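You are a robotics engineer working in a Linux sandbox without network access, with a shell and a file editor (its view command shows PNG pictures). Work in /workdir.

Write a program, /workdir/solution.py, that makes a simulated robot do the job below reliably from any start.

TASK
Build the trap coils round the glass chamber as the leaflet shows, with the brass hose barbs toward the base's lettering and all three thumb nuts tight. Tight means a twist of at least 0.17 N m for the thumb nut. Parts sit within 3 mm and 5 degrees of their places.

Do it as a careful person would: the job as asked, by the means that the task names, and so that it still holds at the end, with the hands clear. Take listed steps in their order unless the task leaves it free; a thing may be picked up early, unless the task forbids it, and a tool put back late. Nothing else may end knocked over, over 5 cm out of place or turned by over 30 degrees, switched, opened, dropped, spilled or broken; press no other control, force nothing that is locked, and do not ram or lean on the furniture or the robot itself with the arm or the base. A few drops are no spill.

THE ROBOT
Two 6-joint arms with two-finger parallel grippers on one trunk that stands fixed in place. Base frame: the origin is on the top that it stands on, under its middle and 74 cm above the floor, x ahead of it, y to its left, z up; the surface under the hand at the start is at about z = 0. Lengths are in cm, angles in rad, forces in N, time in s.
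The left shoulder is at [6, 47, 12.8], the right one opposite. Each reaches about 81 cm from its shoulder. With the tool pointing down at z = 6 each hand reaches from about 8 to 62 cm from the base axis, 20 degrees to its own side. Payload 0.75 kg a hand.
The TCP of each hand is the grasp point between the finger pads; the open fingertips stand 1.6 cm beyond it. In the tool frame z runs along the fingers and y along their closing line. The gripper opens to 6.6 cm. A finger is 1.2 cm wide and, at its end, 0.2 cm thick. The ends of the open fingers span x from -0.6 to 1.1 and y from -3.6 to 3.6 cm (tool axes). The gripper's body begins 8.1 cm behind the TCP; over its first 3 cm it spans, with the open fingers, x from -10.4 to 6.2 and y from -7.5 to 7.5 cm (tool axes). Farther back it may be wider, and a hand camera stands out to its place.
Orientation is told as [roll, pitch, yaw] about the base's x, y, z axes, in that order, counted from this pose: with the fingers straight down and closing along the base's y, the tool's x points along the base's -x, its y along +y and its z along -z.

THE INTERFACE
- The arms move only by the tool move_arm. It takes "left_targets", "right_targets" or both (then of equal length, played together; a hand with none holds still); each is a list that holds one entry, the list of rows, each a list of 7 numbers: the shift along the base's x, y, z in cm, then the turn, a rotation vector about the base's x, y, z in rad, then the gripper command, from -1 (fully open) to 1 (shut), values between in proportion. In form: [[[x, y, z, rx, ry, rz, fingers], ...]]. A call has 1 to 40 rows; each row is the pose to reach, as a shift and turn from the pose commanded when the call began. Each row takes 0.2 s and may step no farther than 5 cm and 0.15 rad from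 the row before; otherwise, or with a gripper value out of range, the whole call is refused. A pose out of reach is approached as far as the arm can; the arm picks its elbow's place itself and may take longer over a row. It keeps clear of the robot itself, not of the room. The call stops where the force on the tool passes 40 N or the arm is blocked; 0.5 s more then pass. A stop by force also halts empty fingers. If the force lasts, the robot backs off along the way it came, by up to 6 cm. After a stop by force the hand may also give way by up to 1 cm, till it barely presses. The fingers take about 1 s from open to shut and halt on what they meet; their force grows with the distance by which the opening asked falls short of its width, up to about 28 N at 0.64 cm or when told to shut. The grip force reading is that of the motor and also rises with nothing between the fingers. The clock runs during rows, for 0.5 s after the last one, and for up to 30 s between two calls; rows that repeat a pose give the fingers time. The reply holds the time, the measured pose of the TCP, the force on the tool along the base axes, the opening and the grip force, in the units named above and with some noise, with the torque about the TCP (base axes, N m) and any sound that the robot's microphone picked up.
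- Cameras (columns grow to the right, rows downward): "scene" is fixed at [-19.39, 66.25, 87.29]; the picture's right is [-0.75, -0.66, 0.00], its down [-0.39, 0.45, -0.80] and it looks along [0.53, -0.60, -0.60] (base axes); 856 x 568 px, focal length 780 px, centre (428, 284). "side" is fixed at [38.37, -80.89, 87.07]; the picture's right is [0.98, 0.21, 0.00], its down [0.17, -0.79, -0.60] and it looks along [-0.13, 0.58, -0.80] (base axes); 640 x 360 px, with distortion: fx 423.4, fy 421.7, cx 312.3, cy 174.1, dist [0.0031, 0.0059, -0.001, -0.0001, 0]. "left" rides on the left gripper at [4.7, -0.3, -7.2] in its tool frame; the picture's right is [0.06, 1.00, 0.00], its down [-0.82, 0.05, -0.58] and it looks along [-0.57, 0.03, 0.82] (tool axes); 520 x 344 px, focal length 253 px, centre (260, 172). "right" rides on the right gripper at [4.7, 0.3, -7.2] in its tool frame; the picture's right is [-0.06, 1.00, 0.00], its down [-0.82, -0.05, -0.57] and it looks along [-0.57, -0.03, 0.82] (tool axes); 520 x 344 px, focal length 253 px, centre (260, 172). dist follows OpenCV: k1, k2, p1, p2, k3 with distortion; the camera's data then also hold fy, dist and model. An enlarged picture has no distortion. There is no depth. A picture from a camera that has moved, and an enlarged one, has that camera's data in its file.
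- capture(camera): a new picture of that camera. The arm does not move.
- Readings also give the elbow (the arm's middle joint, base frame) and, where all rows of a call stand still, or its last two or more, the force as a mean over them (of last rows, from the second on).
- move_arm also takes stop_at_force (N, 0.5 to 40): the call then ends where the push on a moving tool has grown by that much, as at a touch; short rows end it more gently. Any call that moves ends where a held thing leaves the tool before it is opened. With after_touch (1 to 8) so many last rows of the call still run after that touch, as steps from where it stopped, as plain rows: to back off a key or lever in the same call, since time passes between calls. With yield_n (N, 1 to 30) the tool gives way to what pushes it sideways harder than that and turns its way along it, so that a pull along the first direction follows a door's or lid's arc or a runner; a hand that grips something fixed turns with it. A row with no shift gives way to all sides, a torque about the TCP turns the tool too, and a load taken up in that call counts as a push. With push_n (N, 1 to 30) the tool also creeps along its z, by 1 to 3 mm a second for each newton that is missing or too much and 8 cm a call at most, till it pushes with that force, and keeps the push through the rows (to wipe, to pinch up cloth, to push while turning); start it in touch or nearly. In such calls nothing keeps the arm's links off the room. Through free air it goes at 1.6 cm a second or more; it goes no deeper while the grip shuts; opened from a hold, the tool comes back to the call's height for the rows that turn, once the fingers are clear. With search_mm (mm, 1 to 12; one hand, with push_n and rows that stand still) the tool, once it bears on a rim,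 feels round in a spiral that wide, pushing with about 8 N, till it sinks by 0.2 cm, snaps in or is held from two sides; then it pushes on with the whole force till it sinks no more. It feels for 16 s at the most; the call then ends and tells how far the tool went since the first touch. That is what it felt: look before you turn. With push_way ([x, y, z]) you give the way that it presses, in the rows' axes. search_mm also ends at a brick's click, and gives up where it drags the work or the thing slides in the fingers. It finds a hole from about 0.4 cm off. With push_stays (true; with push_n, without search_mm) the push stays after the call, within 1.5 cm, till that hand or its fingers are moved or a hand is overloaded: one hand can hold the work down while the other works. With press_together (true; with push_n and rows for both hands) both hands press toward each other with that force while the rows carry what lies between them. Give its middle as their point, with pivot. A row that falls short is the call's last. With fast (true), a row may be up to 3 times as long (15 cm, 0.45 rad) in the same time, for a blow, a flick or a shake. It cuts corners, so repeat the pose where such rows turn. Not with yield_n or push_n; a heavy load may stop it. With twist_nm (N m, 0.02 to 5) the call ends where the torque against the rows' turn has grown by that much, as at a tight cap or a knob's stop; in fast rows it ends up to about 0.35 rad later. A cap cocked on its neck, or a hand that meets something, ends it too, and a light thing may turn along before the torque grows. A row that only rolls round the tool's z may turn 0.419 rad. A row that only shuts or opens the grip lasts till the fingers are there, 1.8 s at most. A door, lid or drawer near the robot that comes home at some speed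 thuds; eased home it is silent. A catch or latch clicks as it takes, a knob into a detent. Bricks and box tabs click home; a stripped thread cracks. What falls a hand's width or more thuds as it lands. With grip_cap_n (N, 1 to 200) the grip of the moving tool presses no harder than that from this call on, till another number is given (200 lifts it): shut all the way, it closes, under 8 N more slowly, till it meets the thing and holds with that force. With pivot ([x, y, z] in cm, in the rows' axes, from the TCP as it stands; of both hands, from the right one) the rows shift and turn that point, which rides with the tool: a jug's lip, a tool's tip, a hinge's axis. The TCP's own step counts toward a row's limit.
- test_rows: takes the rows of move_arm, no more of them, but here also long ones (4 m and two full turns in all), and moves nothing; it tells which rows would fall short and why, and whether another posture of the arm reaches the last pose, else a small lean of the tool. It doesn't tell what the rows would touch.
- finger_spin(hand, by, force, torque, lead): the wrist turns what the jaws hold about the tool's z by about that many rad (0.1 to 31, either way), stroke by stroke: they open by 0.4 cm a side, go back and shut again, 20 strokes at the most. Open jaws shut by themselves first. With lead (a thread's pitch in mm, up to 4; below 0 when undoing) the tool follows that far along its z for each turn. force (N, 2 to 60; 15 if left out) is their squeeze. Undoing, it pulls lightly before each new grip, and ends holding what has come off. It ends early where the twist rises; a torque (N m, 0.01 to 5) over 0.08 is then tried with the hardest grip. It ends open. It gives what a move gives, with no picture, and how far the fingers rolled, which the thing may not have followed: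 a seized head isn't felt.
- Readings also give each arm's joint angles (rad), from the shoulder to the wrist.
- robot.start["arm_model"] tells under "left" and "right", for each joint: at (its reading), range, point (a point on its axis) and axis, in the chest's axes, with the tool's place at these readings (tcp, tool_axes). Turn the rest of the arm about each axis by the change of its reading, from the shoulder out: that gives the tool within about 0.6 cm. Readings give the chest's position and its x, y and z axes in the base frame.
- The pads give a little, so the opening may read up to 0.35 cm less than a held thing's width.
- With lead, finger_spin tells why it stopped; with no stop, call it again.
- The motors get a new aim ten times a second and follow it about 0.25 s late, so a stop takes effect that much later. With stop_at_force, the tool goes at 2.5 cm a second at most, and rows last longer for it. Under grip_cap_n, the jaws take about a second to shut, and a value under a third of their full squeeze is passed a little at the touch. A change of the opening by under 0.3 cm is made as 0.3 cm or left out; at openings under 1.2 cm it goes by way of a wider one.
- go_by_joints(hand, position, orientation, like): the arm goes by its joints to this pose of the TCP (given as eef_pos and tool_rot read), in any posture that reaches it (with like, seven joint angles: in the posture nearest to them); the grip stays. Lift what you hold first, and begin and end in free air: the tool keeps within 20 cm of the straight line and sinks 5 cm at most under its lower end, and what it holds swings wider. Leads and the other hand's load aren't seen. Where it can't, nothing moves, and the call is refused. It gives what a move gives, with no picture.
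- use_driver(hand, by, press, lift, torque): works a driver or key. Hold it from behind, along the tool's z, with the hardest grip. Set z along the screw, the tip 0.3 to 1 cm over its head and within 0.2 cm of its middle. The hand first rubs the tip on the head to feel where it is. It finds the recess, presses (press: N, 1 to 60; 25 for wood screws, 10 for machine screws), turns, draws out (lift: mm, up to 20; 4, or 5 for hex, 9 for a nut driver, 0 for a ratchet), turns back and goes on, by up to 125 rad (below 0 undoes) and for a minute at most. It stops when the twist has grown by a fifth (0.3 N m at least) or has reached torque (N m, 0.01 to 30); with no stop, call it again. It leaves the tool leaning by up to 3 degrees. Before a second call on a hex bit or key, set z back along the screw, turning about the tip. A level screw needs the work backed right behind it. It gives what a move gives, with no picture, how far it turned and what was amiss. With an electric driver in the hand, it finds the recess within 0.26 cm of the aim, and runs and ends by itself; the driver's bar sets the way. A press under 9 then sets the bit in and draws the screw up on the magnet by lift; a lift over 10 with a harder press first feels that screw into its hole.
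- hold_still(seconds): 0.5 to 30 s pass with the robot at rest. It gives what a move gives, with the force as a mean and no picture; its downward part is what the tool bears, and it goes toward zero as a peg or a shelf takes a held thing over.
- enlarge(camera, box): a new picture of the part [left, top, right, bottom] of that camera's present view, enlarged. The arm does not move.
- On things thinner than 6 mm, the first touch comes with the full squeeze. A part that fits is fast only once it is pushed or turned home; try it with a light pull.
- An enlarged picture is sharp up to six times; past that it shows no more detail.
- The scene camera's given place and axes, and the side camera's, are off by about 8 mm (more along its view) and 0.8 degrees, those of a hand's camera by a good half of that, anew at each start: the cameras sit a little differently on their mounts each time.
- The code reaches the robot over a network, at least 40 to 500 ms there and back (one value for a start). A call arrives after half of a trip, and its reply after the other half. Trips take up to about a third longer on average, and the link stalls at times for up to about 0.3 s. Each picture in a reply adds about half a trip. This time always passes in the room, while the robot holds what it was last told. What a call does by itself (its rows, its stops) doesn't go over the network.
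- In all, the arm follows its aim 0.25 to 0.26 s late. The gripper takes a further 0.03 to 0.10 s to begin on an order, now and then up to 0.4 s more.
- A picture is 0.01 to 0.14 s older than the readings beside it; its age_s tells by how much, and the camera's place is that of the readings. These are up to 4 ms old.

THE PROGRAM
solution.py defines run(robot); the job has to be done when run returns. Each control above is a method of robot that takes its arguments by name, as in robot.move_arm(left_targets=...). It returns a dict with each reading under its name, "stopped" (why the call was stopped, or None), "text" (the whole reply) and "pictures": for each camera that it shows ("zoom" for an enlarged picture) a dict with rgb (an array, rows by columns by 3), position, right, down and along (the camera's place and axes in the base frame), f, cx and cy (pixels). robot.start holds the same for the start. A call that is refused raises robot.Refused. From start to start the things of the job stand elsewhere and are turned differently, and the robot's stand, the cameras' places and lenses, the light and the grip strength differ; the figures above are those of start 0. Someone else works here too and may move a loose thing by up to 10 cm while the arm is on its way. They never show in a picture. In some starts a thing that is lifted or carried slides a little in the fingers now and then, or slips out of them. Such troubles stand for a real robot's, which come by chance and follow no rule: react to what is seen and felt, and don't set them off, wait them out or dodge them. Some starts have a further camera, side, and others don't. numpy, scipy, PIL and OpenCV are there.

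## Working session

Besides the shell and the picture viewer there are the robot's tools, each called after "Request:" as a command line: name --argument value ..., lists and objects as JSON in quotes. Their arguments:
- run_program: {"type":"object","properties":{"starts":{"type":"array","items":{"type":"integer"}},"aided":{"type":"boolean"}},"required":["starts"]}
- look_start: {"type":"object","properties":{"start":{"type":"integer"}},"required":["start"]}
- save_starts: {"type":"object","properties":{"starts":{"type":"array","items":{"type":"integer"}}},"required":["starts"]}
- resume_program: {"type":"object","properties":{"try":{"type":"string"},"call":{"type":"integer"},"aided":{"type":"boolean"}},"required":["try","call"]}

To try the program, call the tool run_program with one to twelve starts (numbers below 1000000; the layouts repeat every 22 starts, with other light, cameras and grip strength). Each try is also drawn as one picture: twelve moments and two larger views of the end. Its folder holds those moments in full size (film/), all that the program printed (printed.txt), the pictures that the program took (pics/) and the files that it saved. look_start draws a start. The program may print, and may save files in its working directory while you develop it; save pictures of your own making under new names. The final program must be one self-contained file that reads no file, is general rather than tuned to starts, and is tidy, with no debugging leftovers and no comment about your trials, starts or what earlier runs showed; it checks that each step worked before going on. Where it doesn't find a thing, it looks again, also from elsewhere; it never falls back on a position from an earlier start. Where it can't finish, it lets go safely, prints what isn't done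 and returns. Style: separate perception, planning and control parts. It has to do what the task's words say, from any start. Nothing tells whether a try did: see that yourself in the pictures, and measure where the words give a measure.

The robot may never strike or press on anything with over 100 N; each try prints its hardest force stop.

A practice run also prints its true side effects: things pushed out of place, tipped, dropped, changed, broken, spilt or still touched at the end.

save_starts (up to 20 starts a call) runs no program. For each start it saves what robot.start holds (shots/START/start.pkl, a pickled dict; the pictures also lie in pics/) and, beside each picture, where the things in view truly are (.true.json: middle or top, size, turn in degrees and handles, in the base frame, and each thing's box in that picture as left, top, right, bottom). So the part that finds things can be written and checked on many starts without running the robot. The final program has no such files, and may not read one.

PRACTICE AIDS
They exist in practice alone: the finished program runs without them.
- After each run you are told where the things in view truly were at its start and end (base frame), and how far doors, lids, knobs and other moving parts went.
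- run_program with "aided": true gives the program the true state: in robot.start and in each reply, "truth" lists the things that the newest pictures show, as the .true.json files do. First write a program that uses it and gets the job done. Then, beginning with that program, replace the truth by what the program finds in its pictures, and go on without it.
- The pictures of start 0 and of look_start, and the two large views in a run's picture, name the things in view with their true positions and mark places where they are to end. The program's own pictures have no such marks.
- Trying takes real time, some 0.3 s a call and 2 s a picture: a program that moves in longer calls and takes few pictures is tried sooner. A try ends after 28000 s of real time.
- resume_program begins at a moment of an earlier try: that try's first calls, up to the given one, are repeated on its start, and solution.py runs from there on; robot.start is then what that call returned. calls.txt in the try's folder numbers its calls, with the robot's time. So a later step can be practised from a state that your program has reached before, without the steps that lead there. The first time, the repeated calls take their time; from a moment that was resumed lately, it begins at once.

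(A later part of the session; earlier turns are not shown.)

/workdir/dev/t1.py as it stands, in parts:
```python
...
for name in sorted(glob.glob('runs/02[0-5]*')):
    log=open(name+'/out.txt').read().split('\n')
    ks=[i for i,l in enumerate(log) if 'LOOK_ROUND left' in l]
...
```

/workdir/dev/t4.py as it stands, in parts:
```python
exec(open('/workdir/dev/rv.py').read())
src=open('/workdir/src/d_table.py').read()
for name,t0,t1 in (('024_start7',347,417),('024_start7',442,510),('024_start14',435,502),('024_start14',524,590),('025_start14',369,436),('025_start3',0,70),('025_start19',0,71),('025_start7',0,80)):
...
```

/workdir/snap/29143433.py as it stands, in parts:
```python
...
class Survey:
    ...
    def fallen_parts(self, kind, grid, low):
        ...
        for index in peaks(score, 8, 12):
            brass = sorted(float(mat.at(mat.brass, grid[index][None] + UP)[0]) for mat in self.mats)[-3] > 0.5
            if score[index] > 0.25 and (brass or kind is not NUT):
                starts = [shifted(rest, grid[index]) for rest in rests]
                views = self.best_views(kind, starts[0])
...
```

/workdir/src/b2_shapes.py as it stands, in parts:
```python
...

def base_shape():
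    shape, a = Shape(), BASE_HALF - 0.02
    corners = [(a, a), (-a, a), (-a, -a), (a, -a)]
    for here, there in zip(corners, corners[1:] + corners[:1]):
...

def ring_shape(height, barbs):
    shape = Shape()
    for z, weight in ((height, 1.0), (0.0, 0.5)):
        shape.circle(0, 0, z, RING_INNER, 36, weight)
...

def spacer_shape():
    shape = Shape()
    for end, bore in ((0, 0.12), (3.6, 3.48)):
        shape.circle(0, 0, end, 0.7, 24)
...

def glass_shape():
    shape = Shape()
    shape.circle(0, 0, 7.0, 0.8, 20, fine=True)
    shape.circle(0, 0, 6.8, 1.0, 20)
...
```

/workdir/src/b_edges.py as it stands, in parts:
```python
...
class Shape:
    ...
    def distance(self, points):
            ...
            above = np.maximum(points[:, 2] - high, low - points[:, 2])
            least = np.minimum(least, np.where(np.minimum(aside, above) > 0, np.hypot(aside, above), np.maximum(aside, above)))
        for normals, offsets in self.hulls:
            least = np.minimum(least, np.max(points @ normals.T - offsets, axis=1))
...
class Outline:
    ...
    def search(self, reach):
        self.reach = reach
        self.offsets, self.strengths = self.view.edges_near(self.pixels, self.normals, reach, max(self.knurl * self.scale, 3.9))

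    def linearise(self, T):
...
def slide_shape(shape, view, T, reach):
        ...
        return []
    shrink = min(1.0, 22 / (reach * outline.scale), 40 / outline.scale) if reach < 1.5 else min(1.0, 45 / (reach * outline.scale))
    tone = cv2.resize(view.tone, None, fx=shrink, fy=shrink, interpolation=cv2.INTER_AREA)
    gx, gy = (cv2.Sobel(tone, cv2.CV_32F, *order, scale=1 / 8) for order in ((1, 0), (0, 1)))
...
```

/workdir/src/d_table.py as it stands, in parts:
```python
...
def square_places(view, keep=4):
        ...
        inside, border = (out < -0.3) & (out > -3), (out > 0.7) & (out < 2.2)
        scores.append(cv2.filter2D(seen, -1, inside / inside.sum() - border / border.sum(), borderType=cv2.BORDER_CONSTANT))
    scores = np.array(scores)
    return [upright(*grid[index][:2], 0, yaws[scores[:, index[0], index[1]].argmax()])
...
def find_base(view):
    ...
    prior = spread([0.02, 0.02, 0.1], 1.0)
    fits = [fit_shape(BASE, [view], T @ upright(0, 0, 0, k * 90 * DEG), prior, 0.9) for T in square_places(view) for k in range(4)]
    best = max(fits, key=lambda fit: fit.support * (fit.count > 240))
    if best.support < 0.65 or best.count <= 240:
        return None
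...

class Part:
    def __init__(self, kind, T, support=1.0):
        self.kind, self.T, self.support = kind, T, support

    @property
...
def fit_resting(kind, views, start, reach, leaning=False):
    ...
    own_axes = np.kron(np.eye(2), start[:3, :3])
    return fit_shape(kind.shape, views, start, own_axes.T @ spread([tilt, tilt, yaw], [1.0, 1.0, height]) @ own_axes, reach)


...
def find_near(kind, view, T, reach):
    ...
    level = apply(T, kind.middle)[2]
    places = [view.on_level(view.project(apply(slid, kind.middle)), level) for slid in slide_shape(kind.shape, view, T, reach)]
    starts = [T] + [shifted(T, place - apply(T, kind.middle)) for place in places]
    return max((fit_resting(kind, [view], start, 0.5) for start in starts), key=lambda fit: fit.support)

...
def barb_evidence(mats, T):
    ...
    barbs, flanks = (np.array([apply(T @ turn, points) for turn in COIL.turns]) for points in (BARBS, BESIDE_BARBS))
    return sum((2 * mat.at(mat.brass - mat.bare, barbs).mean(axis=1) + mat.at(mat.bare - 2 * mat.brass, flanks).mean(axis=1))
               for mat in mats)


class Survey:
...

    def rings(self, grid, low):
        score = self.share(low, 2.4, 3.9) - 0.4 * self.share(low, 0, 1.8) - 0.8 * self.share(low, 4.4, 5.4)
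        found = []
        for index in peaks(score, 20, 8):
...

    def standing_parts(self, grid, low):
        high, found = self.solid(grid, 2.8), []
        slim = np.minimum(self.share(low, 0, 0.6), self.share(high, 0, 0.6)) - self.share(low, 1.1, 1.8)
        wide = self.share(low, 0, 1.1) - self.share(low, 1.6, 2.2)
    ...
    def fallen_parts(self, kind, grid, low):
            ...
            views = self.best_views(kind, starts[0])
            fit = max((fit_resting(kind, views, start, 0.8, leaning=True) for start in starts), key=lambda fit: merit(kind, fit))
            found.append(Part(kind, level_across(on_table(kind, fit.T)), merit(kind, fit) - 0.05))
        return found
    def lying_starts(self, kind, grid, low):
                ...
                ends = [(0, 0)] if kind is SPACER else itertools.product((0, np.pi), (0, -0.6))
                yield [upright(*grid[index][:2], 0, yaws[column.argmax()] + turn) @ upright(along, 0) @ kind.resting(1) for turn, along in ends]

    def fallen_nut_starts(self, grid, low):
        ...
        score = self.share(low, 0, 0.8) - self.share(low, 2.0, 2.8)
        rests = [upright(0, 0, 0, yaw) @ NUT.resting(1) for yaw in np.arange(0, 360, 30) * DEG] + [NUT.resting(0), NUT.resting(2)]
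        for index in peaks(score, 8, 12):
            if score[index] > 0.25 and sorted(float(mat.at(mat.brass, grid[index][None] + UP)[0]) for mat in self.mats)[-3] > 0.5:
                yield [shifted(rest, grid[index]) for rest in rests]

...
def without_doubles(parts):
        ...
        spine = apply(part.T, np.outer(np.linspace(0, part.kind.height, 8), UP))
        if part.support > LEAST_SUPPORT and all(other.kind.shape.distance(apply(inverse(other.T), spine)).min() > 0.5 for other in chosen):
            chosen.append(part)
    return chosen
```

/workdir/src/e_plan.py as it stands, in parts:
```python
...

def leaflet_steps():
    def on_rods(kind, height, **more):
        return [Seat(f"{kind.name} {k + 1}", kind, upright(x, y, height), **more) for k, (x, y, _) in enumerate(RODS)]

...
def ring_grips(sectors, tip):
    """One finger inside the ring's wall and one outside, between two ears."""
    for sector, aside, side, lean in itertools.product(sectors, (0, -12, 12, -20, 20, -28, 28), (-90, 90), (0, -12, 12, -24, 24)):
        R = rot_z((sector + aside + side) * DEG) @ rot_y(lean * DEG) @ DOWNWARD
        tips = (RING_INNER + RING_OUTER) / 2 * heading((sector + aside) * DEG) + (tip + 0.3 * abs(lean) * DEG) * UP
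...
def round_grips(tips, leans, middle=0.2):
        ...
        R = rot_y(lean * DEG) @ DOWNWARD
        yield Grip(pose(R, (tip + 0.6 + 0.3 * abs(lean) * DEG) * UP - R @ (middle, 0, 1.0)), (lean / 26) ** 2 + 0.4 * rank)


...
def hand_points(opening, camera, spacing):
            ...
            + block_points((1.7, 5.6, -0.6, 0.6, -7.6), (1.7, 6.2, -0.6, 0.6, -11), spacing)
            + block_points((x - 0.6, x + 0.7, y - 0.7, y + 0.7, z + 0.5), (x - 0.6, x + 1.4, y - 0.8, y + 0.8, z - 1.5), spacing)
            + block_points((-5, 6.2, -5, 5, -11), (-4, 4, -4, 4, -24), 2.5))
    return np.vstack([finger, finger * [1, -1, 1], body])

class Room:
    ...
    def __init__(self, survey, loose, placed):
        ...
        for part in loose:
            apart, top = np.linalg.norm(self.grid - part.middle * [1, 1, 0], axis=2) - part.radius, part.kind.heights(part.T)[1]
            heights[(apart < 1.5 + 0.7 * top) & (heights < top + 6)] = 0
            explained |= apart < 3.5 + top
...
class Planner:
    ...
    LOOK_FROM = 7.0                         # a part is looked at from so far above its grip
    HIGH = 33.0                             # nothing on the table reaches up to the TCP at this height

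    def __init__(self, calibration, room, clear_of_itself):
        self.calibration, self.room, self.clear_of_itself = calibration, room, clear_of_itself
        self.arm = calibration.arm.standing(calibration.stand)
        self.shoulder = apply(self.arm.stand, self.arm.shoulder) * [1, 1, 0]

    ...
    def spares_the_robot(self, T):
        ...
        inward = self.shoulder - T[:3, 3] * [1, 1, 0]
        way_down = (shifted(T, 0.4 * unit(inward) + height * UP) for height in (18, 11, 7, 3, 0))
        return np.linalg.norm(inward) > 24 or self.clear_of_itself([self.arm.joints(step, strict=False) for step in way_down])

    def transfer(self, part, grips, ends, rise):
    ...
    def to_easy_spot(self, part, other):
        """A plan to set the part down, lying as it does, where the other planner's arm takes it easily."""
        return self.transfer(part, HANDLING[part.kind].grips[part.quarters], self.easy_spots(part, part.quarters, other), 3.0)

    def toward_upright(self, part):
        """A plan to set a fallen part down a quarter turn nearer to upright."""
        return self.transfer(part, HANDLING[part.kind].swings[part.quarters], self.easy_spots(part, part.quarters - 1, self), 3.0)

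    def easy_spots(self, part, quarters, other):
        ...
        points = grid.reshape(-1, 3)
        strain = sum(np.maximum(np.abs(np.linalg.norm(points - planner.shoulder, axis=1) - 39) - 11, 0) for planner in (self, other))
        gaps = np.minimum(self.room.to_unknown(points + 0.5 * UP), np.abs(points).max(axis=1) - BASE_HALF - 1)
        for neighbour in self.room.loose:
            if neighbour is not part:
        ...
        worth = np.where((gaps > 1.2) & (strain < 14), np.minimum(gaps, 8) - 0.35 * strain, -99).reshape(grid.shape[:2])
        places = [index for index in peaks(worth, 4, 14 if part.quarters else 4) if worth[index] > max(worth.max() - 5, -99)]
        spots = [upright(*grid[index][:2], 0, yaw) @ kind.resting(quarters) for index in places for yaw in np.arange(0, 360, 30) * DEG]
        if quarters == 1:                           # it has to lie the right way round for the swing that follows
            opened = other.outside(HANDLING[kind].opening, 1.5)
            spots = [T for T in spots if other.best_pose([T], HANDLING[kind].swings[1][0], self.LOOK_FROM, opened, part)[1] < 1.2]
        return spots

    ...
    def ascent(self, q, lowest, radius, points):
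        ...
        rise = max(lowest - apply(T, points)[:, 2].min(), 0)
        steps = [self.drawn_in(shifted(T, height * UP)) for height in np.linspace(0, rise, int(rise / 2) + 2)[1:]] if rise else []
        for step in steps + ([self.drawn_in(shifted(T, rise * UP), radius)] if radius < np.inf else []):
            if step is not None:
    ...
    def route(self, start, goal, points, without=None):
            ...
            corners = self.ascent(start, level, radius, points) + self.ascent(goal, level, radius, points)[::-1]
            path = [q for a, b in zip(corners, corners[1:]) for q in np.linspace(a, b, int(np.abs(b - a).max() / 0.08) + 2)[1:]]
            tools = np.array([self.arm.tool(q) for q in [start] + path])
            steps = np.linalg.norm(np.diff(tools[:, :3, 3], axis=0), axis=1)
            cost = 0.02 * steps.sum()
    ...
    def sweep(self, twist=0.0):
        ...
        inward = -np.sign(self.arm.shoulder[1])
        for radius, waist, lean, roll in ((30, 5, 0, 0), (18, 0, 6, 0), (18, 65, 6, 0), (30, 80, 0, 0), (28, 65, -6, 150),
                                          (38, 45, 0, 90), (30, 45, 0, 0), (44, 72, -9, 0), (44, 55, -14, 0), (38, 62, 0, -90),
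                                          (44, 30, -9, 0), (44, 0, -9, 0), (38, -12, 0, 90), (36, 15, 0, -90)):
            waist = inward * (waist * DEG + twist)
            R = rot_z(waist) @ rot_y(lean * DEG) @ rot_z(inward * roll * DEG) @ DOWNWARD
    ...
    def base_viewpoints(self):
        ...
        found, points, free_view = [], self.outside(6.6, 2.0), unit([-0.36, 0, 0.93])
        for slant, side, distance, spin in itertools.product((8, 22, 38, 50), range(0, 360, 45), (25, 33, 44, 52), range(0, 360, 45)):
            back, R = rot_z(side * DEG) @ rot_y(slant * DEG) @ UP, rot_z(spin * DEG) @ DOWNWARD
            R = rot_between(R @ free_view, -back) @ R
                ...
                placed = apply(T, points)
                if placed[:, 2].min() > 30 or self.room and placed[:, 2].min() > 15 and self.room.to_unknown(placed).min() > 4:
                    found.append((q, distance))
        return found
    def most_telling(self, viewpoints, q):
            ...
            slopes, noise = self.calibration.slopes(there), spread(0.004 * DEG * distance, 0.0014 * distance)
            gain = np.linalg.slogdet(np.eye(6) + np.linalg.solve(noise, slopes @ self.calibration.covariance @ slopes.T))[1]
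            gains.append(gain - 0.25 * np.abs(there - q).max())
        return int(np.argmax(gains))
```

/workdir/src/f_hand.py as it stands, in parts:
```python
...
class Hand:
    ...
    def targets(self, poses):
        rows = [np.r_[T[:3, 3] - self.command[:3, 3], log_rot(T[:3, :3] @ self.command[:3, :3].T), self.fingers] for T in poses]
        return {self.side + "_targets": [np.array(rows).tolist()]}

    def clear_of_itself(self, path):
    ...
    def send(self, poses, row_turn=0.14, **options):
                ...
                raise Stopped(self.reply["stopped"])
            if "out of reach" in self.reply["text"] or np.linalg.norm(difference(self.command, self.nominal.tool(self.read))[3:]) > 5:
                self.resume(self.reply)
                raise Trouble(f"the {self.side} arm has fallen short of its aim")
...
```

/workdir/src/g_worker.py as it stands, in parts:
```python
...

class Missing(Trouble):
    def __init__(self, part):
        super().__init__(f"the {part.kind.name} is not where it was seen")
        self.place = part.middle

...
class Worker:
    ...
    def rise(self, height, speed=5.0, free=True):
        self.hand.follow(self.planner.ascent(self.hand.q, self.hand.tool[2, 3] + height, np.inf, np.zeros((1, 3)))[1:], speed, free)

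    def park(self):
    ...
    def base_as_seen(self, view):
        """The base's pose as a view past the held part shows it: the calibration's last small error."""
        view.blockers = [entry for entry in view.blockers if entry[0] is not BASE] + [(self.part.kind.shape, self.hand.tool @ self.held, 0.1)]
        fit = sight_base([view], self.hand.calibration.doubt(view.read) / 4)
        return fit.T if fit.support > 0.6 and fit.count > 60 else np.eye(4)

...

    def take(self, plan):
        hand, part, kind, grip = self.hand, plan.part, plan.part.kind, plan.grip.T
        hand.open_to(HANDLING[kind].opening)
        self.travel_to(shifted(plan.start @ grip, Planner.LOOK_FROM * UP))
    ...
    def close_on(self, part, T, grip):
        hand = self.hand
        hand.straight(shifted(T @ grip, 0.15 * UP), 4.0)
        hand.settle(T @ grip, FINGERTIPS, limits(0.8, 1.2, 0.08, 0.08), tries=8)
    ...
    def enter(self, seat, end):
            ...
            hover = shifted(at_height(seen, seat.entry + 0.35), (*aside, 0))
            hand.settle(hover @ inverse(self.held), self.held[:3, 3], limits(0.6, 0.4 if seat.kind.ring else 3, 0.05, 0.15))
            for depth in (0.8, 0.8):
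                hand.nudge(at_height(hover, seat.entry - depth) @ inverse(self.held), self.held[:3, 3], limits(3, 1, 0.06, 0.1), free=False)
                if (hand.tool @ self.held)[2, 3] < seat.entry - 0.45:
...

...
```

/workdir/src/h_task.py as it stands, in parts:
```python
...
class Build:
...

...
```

```bash
cd /workdir && for f in runs/0{1,2,3}*_start*/out.txt; do r=$(echo $f | cut -d/ -f2); case $r in 023*|024*|025*|028*|029*) continue;; esac; grep -H "STOP.*left the tool" $f | sed "s/stopped in //; s/the held thing left the tool; the commanded pose is now[ a-z]*//; s#runs/##; s#/out.txt##" | cut -c1-120; done; echo; grep -h PRINT runs/02{1,2}_start*/out.txt runs/030*/out.txt | grep -v "twist\|stack is built" | sed 's/^\[[0-9]*\] PRINT //' | cut -c1-110 | sort | uniq -c | sort -rn
```

```text
019_start0:[730]   STOP row 9 (right hand): [  5.08 -12.52  17.09] [-0.8, -0.3, -0.7]
021_start10:[174]   STOP row 10 (right hand): [-14.77  -2.59   5.96] [1.3, 1.2, 0.6]
021_start10:[284]   STOP row 9 (right hand): [-13.58  -2.22   6.05] [1.0, 2.3, 0.2]
021_start13:[489]   STOP row 8 (right hand): [-13.4  -31.44   5.9 ] [0.9, 0.0, -0.1]
021_start8:[181]   STOP row 8 (right hand): [ 2.07 -2.22 10.79] [0.0, 0.7, 2.4]
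021_start8:[750]   STOP row 8 (right hand): [-14.3  -12.39   6.1 ] [-1.2, 1.3, -0.1]
022_start28:[374]   STOP row 6 (right hand): [ 4.15 20.71 13.18] [3.9, 5.0, 2.4]
022_start32:[1132]   STOP row 5 (right hand): [  6.1  -29.61  12.32] [2.6, 0.5, 1.2]
030_start26:[1128]   STOP row 6 (right hand): [-12.08 -27.06  12.46] [3.2, 0.2, 1.1]
030_start29:[237]   STOP row 10 (right hand): [ 3.06 23.08  5.47] [-1.7, -2.5, -0.5]
030_start31:[996]   STOP row 7 (right hand): [ -0.   -12.28  16.22] [-0.2, 0.2, 0.6]

      6 thumb nut 3: no thumb nut is to be seen on the table
      3 upper coil: the coil does not sit in the fingers as it should
      3 lower cooling plate: the cooling plate is no longer where it was
      3 lower coil: the coil is no longer where it was
      2 upper cooling plate: stopped in row 8 (right hand): the held thing left the tool; the commanded pose is now th
      2 thumb nut 2: the thumb nut is no longer where it was
      1 upper cooling plate: the cooling plate is no longer where it was
      1 upper coil: the coil is not where it was seen
      1 thumb nut 3: the thumb nut is no longer where it was
      1 thumb nut 3: the thumb nut has not come to rest in its place
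      1 thumb nut 3: stopped in row 7 (right hand): the held thing left the tool; the commanded pose is now the measur
      1 thumb nut 3: stopped in row 6 (right hand): the held thing left the tool; the commanded pose is now the measur
      1 thumb nut 2: stopped in row 5 (right hand): the held thing left the tool; the commanded pose is now the measur
      1 thumb nut 1: the thumb nut is no longer where it was
      1 lower cooling plate: the cooling plate is not where it was seen
      1 lower cooling plate: stopped in row 9 (right hand): the held thing left the tool; the commanded pose is now th
      1 lower cooling plate: stopped in row 8 (right hand): the held thing left the tool; the commanded pose is now th
      1 lower cooling plate: stopped in row 10 (right hand): the held thing left the tool; the commanded pose is now t
      1 lower coil: the coil is not where it was seen
      1 lower coil: stopped in row 6 (right hand): the held thing left the tool; the commanded pose is now the measure
      1 lower coil: stopped in row 10 (right hand): the held thing left the tool; the commanded pose is now the measur
      1 Stopping: the thumb nut 3 could not be placed
      1 Not done: place the thumb nut 3; tighten thumb nut 1; tighten thumb nut 2; tighten thumb nut 3
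```

```bash
cd /workdir && cp solution.py /tmp/before.py && python3 - <<'PY'
exec(open('dev/sub.py').read())
f='b_edges.py'
sub(f,"""            least = np.minimum(least, np.where(np.minimum(aside, above) > 0, np.hypot(aside, above), np.maximum(aside, above)))
""","""            gap = np.where(np.minimum(aside, above) > 0, np.hypot(aside, above), np.maximum(aside, above))
            least = np.minimum(least, gap)
""")
sub(f,"""        self.offsets, self.strengths = self.view.edges_near(self.pixels, self.normals, reach, max(self.knurl * self.scale, 3.9))
""","""        length = max(self.knurl * self.scale, 3.9)
        self.offsets, self.strengths = self.view.edges_near(self.pixels, self.normals, reach, length)
""")
sub(f,"""    shrink = min(1.0, 22 / (reach * outline.scale), 40 / outline.scale) if reach < 1.5 else min(1.0, 45 / (reach * outline.scale))
""","""    scale = min(22 / reach, 40) if reach < 1.5 else 45 / reach         # px per cm that the search works with
    shrink = min(1.0, scale / outline.scale)
""")
f='b2_shapes.py'
sub(f,'def base_shape():\n','def base_shape():\n    """A square plate with three threaded rods and a socket for the glass chamber."""\n')
sub(f,'def ring_shape(height, barbs):\n','def ring_shape(height, barbs):\n    """A coil or a cooling plate: a ring with three ears for the rods."""\n')
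sub(f,'def spacer_shape():\n','def spacer_shape():\n    """A tube that is countersunk at both ends."""\n')
sub(f,'def glass_shape():\n','def glass_shape():\n    """A glass tube on a metal foot."""\n')
f='d_table.py'
sub(f,"""        scores.append(cv2.filter2D(seen, -1, inside / inside.sum() - border / border.sum(), borderType=cv2.BORDER_CONSTANT))
""","""        kernel = inside / inside.sum() - border / border.sum()
        scores.append(cv2.filter2D(seen, -1, kernel, borderType=cv2.BORDER_CONSTANT))
""")
sub(f,"""    fits = [fit_shape(BASE, [view], T @ upright(0, 0, 0, k * 90 * DEG), prior, 0.9) for T in square_places(view) for k in range(4)]
""","""    fits = [fit_shape(BASE, [view], T @ upright(0, 0, 0, k * 90 * DEG), prior, 0.9)
            for T in square_places(view) for k in range(4)]
""")
sub(f,'class Part:\n','class Part:\n    """One part at the pose T; its support tells how surely it was made out."""\n\n')
sub(f,"""    return fit_shape(kind.shape, views, start, own_axes.T @ spread([tilt, tilt, yaw], [1.0, 1.0, height]) @ own_axes, reach)
""","""    prior = own_axes.T @ spread([tilt, tilt, yaw], [1.0, 1.0, height]) @ own_axes
    return fit_shape(kind.shape, views, start, prior, reach)
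""")
sub(f,"""    places = [view.on_level(view.project(apply(slid, kind.middle)), level) for slid in slide_shape(kind.shape, view, T, reach)]
""","""    places = [view.on_level(view.project(apply(slid, kind.middle)), level)
              for slid in slide_shape(kind.shape, view, T, reach)]
""")
sub(f,"""    return sum((2 * mat.at(mat.brass - mat.bare, barbs).mean(axis=1) + mat.at(mat.bare - 2 * mat.brass, flanks).mean(axis=1))
               for mat in mats)
""","""    return sum(2 * mat.at(mat.brass - mat.bare, barbs).mean(axis=1)
               + mat.at(mat.bare - 2 * mat.brass, flanks).mean(axis=1) for mat in mats)
""")
sub(f,"    def rings(self, grid, low):\n",'    def rings(self, grid, low):\n        """The coils and the cooling plates; the plates are blue."""\n')
sub(f,"    def standing_parts(self, grid, low):\n",'    def standing_parts(self, grid, low):\n        """The spacers, the nuts and the glass chamber, as far as they stand upright."""\n')
sub(f,"""            fit = max((fit_resting(kind, views, start, 0.8, leaning=True) for start in starts), key=lambda fit: merit(kind, fit))
""","""            fits = [fit_resting(kind, views, start, 0.8, leaning=True) for start in starts]
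            fit = max(fits, key=lambda fit: merit(kind, fit))
""")
sub(f,"""                yield [upright(*grid[index][:2], 0, yaws[column.argmax()] + turn) @ upright(along, 0) @ kind.resting(1) for turn, along in ends]
""","""                bar = upright(*grid[index][:2], 0, yaws[column.argmax()])
                yield [bar @ upright(0, 0, 0, turn) @ upright(along, 0) @ kind.resting(1) for turn, along in ends]
""")
sub(f,"""        rests = [upright(0, 0, 0, yaw) @ NUT.resting(1) for yaw in np.arange(0, 360, 30) * DEG] + [NUT.resting(0), NUT.resting(2)]
""","""        rests = [upright(0, 0, 0, yaw) @ NUT.resting(1) for yaw in np.arange(0, 360, 30) * DEG]
        rests += [NUT.resting(0), NUT.resting(2)]
""")
sub(f,"""            if score[index] > 0.25 and sorted(float(mat.at(mat.brass, grid[index][None] + UP)[0]) for mat in self.mats)[-3] > 0.5:
""","""            brass = sorted(float(mat.at(mat.brass, grid[index][None] + UP)[0]) for mat in self.mats)
            if score[index] > 0.25 and brass[-3] > 0.5:
""")
sub(f,"""        if part.support > LEAST_SUPPORT and all(other.kind.shape.distance(apply(inverse(other.T), spine)).min() > 0.5 for other in chosen):
""","""        alone = all(other.kind.shape.distance(apply(inverse(other.T), spine)).min() > 0.5 for other in chosen)
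        if part.support > LEAST_SUPPORT and alone:
""")
f='e_plan.py'
sub(f,'def leaflet_steps():\n','def leaflet_steps():\n    """The seats in the order in which the leaflet fills them."""\n')
sub(f,"""    for sector, aside, side, lean in itertools.product(sectors, (0, -12, 12, -20, 20, -28, 28), (-90, 90), (0, -12, 12, -24, 24)):
""","""    asides, leans = (0, -12, 12, -20, 20, -28, 28), (0, -12, 12, -24, 24)
    for sector, aside, side, lean in itertools.product(sectors, asides, (-90, 90), leans):
""")
sub(f,"""        yield Grip(pose(R, (tip + 0.6 + 0.3 * abs(lean) * DEG) * UP - R @ (middle, 0, 1.0)), (lean / 26) ** 2 + 0.4 * rank)
""","""        pads = (tip + 0.6 + 0.3 * abs(lean) * DEG) * UP
        yield Grip(pose(R, pads - R @ (middle, 0, 1.0)), (lean / 26) ** 2 + 0.4 * rank)
""")
sub(f,"""            + block_points((x - 0.6, x + 0.7, y - 0.7, y + 0.7, z + 0.5), (x - 0.6, x + 1.4, y - 0.8, y + 0.8, z - 1.5), spacing)
""","""            + block_points((x - 0.6, x + 0.7, y - 0.7, y + 0.7, z + 0.5),
                           (x - 0.6, x + 1.4, y - 0.8, y + 0.8, z - 1.5), spacing)
""")
sub(f,"""            apart, top = np.linalg.norm(self.grid - part.middle * [1, 1, 0], axis=2) - part.radius, part.kind.heights(part.T)[1]
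""","""            apart = np.linalg.norm(self.grid - part.middle * [1, 1, 0], axis=2) - part.radius
            top = part.kind.heights(part.T)[1]
""")
sub(f,"""        way_down = (shifted(T, 0.4 * unit(inward) + height * UP) for height in (18, 11, 7, 3, 0))
        return np.linalg.norm(inward) > 24 or self.clear_of_itself([self.arm.joints(step, strict=False) for step in way_down])
""","""        if np.linalg.norm(inward) > 24:
            return True
        way_down = (shifted(T, 0.4 * unit(inward) + height * UP) for height in (18, 11, 7, 3, 0))
        return self.clear_of_itself([self.arm.joints(step, strict=False) for step in way_down])
""")
sub(f,"""        return self.transfer(part, HANDLING[part.kind].grips[part.quarters], self.easy_spots(part, part.quarters, other), 3.0)
""","""        spots = self.easy_spots(part, part.quarters, other)
        return self.transfer(part, HANDLING[part.kind].grips[part.quarters], spots, 3.0)
""")
sub(f,"""        return self.transfer(part, HANDLING[part.kind].swings[part.quarters], self.easy_spots(part, part.quarters - 1, self), 3.0)
""","""        spots = self.easy_spots(part, part.quarters - 1, self)
        return self.transfer(part, HANDLING[part.kind].swings[part.quarters], spots, 3.0)
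""")
sub(f,"""        strain = sum(np.maximum(np.abs(np.linalg.norm(points - planner.shoulder, axis=1) - 39) - 11, 0) for planner in (self, other))
""","""        strain = sum(np.maximum(np.abs(np.linalg.norm(points - planner.shoulder, axis=1) - 39) - 11, 0)
                     for planner in (self, other))
""")
sub(f,"""        places = [index for index in peaks(worth, 4, 14 if part.quarters else 4) if worth[index] > max(worth.max() - 5, -99)]
        spots = [upright(*grid[index][:2], 0, yaw) @ kind.resting(quarters) for index in places for yaw in np.arange(0, 360, 30) * DEG]
""","""        enough = max(worth.max() - 5, -99)
        spots = [upright(*grid[index][:2], 0, yaw) @ kind.resting(quarters)
                 for index in peaks(worth, 4, 14 if part.quarters else 4) if worth[index] > enough
                 for yaw in np.arange(0, 360, 30) * DEG]
""")
sub(f,"""            opened = other.outside(HANDLING[kind].opening, 1.5)
            spots = [T for T in spots if other.best_pose([T], HANDLING[kind].swings[1][0], self.LOOK_FROM, opened, part)[1] < 1.2]
""","""            swing, opened = HANDLING[kind].swings[1][0], other.outside(HANDLING[kind].opening, 1.5)
            spots = [T for T in spots if other.best_pose([T], swing, self.LOOK_FROM, opened, part)[1] < 1.2]
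""")
sub(f,"""        steps = [self.drawn_in(shifted(T, height * UP)) for height in np.linspace(0, rise, int(rise / 2) + 2)[1:]] if rise else []
""","""        heights = np.linspace(0, rise, int(rise / 2) + 2)[1:] if rise else []
        steps = [self.drawn_in(shifted(T, height * UP)) for height in heights]
""")
sub(f,"""            path = [q for a, b in zip(corners, corners[1:]) for q in np.linspace(a, b, int(np.abs(b - a).max() / 0.08) + 2)[1:]]
""","""            path = [q for a, b in zip(corners, corners[1:])
                    for q in np.linspace(a, b, int(np.abs(b - a).max() / 0.08) + 2)[1:]]
""")
sub(f,"""        for radius, waist, lean, roll in ((30, 5, 0, 0), (18, 0, 6, 0), (18, 65, 6, 0), (30, 80, 0, 0), (28, 65, -6, 150),
                                          (38, 45, 0, 90), (30, 45, 0, 0), (44, 72, -9, 0), (44, 55, -14, 0), (38, 62, 0, -90),
                                          (44, 30, -9, 0), (44, 0, -9, 0), (38, -12, 0, 90), (36, 15, 0, -90)):
""","""        for radius, waist, lean, roll in self.SWEEP:
""")
sub(f,"""    HIGH = 33.0                             # nothing on the table reaches up to the TCP at this height
""","""    HIGH = 33.0                             # nothing on the table reaches up to the TCP at this height
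    # For looking round: cm from the shoulder, and the degrees of the waist's turn, the tool's lean and its roll.
    SWEEP = ((30, 5, 0, 0), (18, 0, 6, 0), (18, 65, 6, 0), (30, 80, 0, 0), (28, 65, -6, 150),
             (38, 45, 0, 90), (30, 45, 0, 0), (44, 72, -9, 0), (44, 55, -14, 0), (38, 62, 0, -90),
             (44, 30, -9, 0), (44, 0, -9, 0), (38, -12, 0, 90), (36, 15, 0, -90))
""")
sub(f,"""        for slant, side, distance, spin in itertools.product((8, 22, 38, 50), range(0, 360, 45), (25, 33, 44, 52), range(0, 360, 45)):
""","""        all_round = range(0, 360, 45)
        for slant, side, distance, spin in itertools.product((8, 22, 38, 50), all_round, (25, 33, 44, 52), all_round):
""")
sub(f,"""                if placed[:, 2].min() > 30 or self.room and placed[:, 2].min() > 15 and self.room.to_unknown(placed).min() > 4:
""","""                lowest = placed[:, 2].min()
                if lowest > 30 or self.room and lowest > 15 and self.room.to_unknown(placed).min() > 4:
""")
sub(f,"""            gain = np.linalg.slogdet(np.eye(6) + np.linalg.solve(noise, slopes @ self.calibration.covariance @ slopes.T))[1]
""","""            doubt = slopes @ self.calibration.covariance @ slopes.T
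            gain = np.linalg.slogdet(np.eye(6) + np.linalg.solve(noise, doubt))[1]
""")
f='f_hand.py'
sub(f,"""        rows = [np.r_[T[:3, 3] - self.command[:3, 3], log_rot(T[:3, :3] @ self.command[:3, :3].T), self.fingers] for T in poses]
""","""        rows = [np.r_[T[:3, 3] - self.command[:3, 3], log_rot(T[:3, :3] @ self.command[:3, :3].T), self.fingers]
                for T in poses]
""")
sub(f,"""            if "out of reach" in self.reply["text"] or np.linalg.norm(difference(self.command, self.nominal.tool(self.read))[3:]) > 5:
""","""            short = np.linalg.norm(difference(self.command, self.nominal.tool(self.read))[3:])
            if short > 5 or "out of reach" in self.reply["text"]:
""")
f='g_worker.py'
sub(f,"""        self.hand.follow(self.planner.ascent(self.hand.q, self.hand.tool[2, 3] + height, np.inf, np.zeros((1, 3)))[1:], speed, free)
""","""        path = self.planner.ascent(self.hand.q, self.hand.tool[2, 3] + height, np.inf, np.zeros((1, 3)))
        self.hand.follow(path[1:], speed, free)
""")
sub(f,"""        view.blockers = [entry for entry in view.blockers if entry[0] is not BASE] + [(self.part.kind.shape, self.hand.tool @ self.held, 0.1)]
""","""        view.blockers = [entry for entry in view.blockers if entry[0] is not BASE]
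        view.blockers.append((self.part.kind.shape, self.hand.tool @ self.held, 0.1))
""")
sub(f,"""        hand = self.hand
        clear = max(""","""        hand, aligned = self.hand, limits(0.6, 0.4 if seat.kind.ring else 3, 0.05, 0.15)
        clear = max(""")
sub(f,"""self.held[:3, 3], limits(0.6, 0.4 if seat.kind.ring else 3, 0.05, 0.15))
            for depth in (0.8, 0.8):
                hand.nudge(at_height(hover, seat.entry - depth) @ inverse(self.held), self.held[:3, 3], limits(3, 1, 0.06, 0.1), free=False)
""","""self.held[:3, 3], aligned)
            inside = at_height(hover, seat.entry - 0.8) @ inverse(self.held)
            for _ in range(2):
                hand.nudge(inside, self.held[:3, 3], limits(3, 1, 0.06, 0.1), free=False)
""")
sub(f,"    def take(self, plan):\n",'    def take(self, plan):\n        """Looks at the part from two heights, grips it, lifts it and measures how it sits in the fingers."""\n')
sub(f,"    def stack(self, seat, end):\n",'    def stack(self, seat, end):\n        """Puts the held part in its seat, lets go and looks whether it sits there."""\n')
sub(f,'class Missing(Trouble):\n','class Missing(Trouble):\n    """A close look does not find a part that the survey had."""\n\n')
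f='h_task.py'
sub(f,"    def do_step(self, seat):\n",'    def do_step(self, seat):\n        """Fills a seat, beginning afresh after each trouble."""\n')
sub(f,"    def fill(self, seat):\n",'    def fill(self, seat):\n        """Takes a part, which is first stood up if it has fallen over, and stacks it."""\n')
sub(f,"    def carry_out(self, still_to_do):\n",'    def carry_out(self, still_to_do):\n        """Stacks all parts and then tightens the nuts, striking off what is done."""\n')
sub(f,"def run(robot):\n",'def run(robot):\n    """Builds the stack, gets the hands clear and prints what is not done."""\n')
sub(f,"    except (Trouble, robot.Refused) as trouble:\n","    except Exception as trouble:            # whatever went wrong, the hands still have to get clear\n")
sub(f,"""                except Trouble as trouble:
                    print(f"clearing the""","""                except Exception as trouble:
                    print(f"clearing the""")
PY
./build.sh final; awk 'length>120{print FILENAME":"FNR":"length}' src/*; python3 - <<'PY'
import ast,difflib
def norm(p):
    t=ast.parse(open(p).read())
    for n in ast.walk(t):
        if isinstance(n,(ast.FunctionDef,ast.ClassDef)) and ast.get_docstring(n) and len(n.body)>1: n.body=n.body[1:]
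    return ast.unparse(t).split('\n')
d=[l for l in difflib.unified_diff(norm('/tmp/before.py'),norm('/workdir/solution.py'),lineterm='',n=0) if not l.startswith('@@')]
print(len(d))
PY
cat dev/exp_inj.py; cat dev/rv.py | head -30
```

```text
2160 solution.py
96
_inj={}
def _inject(old,self,seat,end):
    if _inj.get(seat.kind):
        tilt,h=_inj[seat.kind].pop(0); self.rise(h)
        if tilt:
            Ts=[self.hand.tool@pose(rot_y(s*tilt*DEG)) for s in(1,-1)]
            T=min(Ts,key=lambda T:self.planner.awkwardness(T,0)+.2*np.linalg.norm((T@self.held)[:2,3]+5*(T@self.held)[:2,2])); self.hand.straight(T)
        self.hand.open_to(5); self.rise(3)
        r=self.hand.robot.capture(camera='scene'); P('TRUTH',[(t['name'][:6],apply(self.hand.calibration.stand,t['centre']).round(1),t['tilt']) for t in r.get('truth',[]) if t['tilt']])
        raise Trouble('injected drop')
    return old(self,seat,end)
_wrap(Worker,'stack',_inject)
def _notight(old,self,seat): return 0.
_wrap(Worker,'tighten',_notight); _wrap(Worker,'run_down',_notight)
def _conf(old,self,part):
    r=self.hand.robot.capture(camera='scene'); P('  TRUTH',[(t['name'][:6],apply(self.hand.calibration.stand,t['centre']).round(1),t['tilt']) for t in r.get('truth',[]) if np.linalg.norm(apply(self.hand.calibration.stand,t['centre'])-part.middle)<4],'believed',part.middle,f'{tilt_of(part.T)/DEG:.0f}')
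    return old(self,part)
_wrap(Worker,'confirm',_conf)
_run2=run
def run(robot):
    k=_WHICH(robot)
    _inj.update(k); _run2(robot)
# replay helpers: views of an earlier run from its pictures
exec(open('/workdir/dev/geo.py').read())
import json,os,re
def pic(f):
    d=json.load(open(f[:-4]+'.json')); d['rgb']=cv2.imread(f)[...,::-1]; return d
class Run:
    def __init__(s,name,side='right'):
        s.dir=f'/workdir/runs/{name}'; s.n=int(name.split('start')[1]); S=pickle.load(open(s.dir+'/state.pkl','rb'))
        s.start=S['start'] if 'start' in S else pickle.load(open(f'/workdir/shots/{s.n}/start.pkl','rb'))
        s.arm=Arm(s.start,side); s.cal=Calibration(s.arm,s.start,S['stand']); s.cal.values=S['values'][side=='left']
        s.files=sorted(glob.glob(s.dir+'/pics/*.png'),key=lambda f:int(os.path.basename(f).split('_')[0]))
        s.files=[f for f in s.files if not os.path.basename(f).startswith('000')]
        s.no=[int(l.split()[0]) for l in open(s.dir+'/calls.txt') if 'capture' in l or 'enlarge' in l]
        s.time={int(l.split()[0]):float(l.split()[1]) for l in open(s.dir+'/calls.txt') if l.split()[0].isdigit()}; s.time[0]=0
        s.log=open(s.dir+'/out.txt').read().split('\n')
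    def view(s,f,width=6.6):
        p=pic(f); v=View(p); v.read=s.cal.read_joints(p); v.camera=s.cal.camera(v.read); v.tool=s.cal.stand@s.arm.tool(v.read+s.cal.offsets)
        v.blockers=[(finger_shape(width),v.tool,.1)]; v.file=f; return v
    def between(s,t0,t1,kind='right',width=6.6): return [s.view(f,width) for f,n in zip(s.files,s.no) if n and t0<=s.time[n]<=t1 and f.endswith(kind+'.png')]
    def pair(s,t,width):
        k=[i for i,(f,n) in enumerate(zip(s.files,s.no)) if f.endswith('zoom.png') and s.time[n]>=t-.5][0]
        return [s.view(s.files[k-1],width),s.view(s.files[k],width)]
    def survey(s):
        t=[float(l[1:].split(']')[0]) for l in s.log if ' MAP' in l][1]; return s.between(0,t+.6)
```

```bash
cd /workdir && (cat dev/exp_inj.py; echo '_WHICH=lambda robot:{GLASS:[(25,0)],SPACER:[(15,1)],NUT:[(25,5)]}') > dev/exp_a.py && ./build.sh dev dev/exp_a.py
```

```text
2340 solution.py
```

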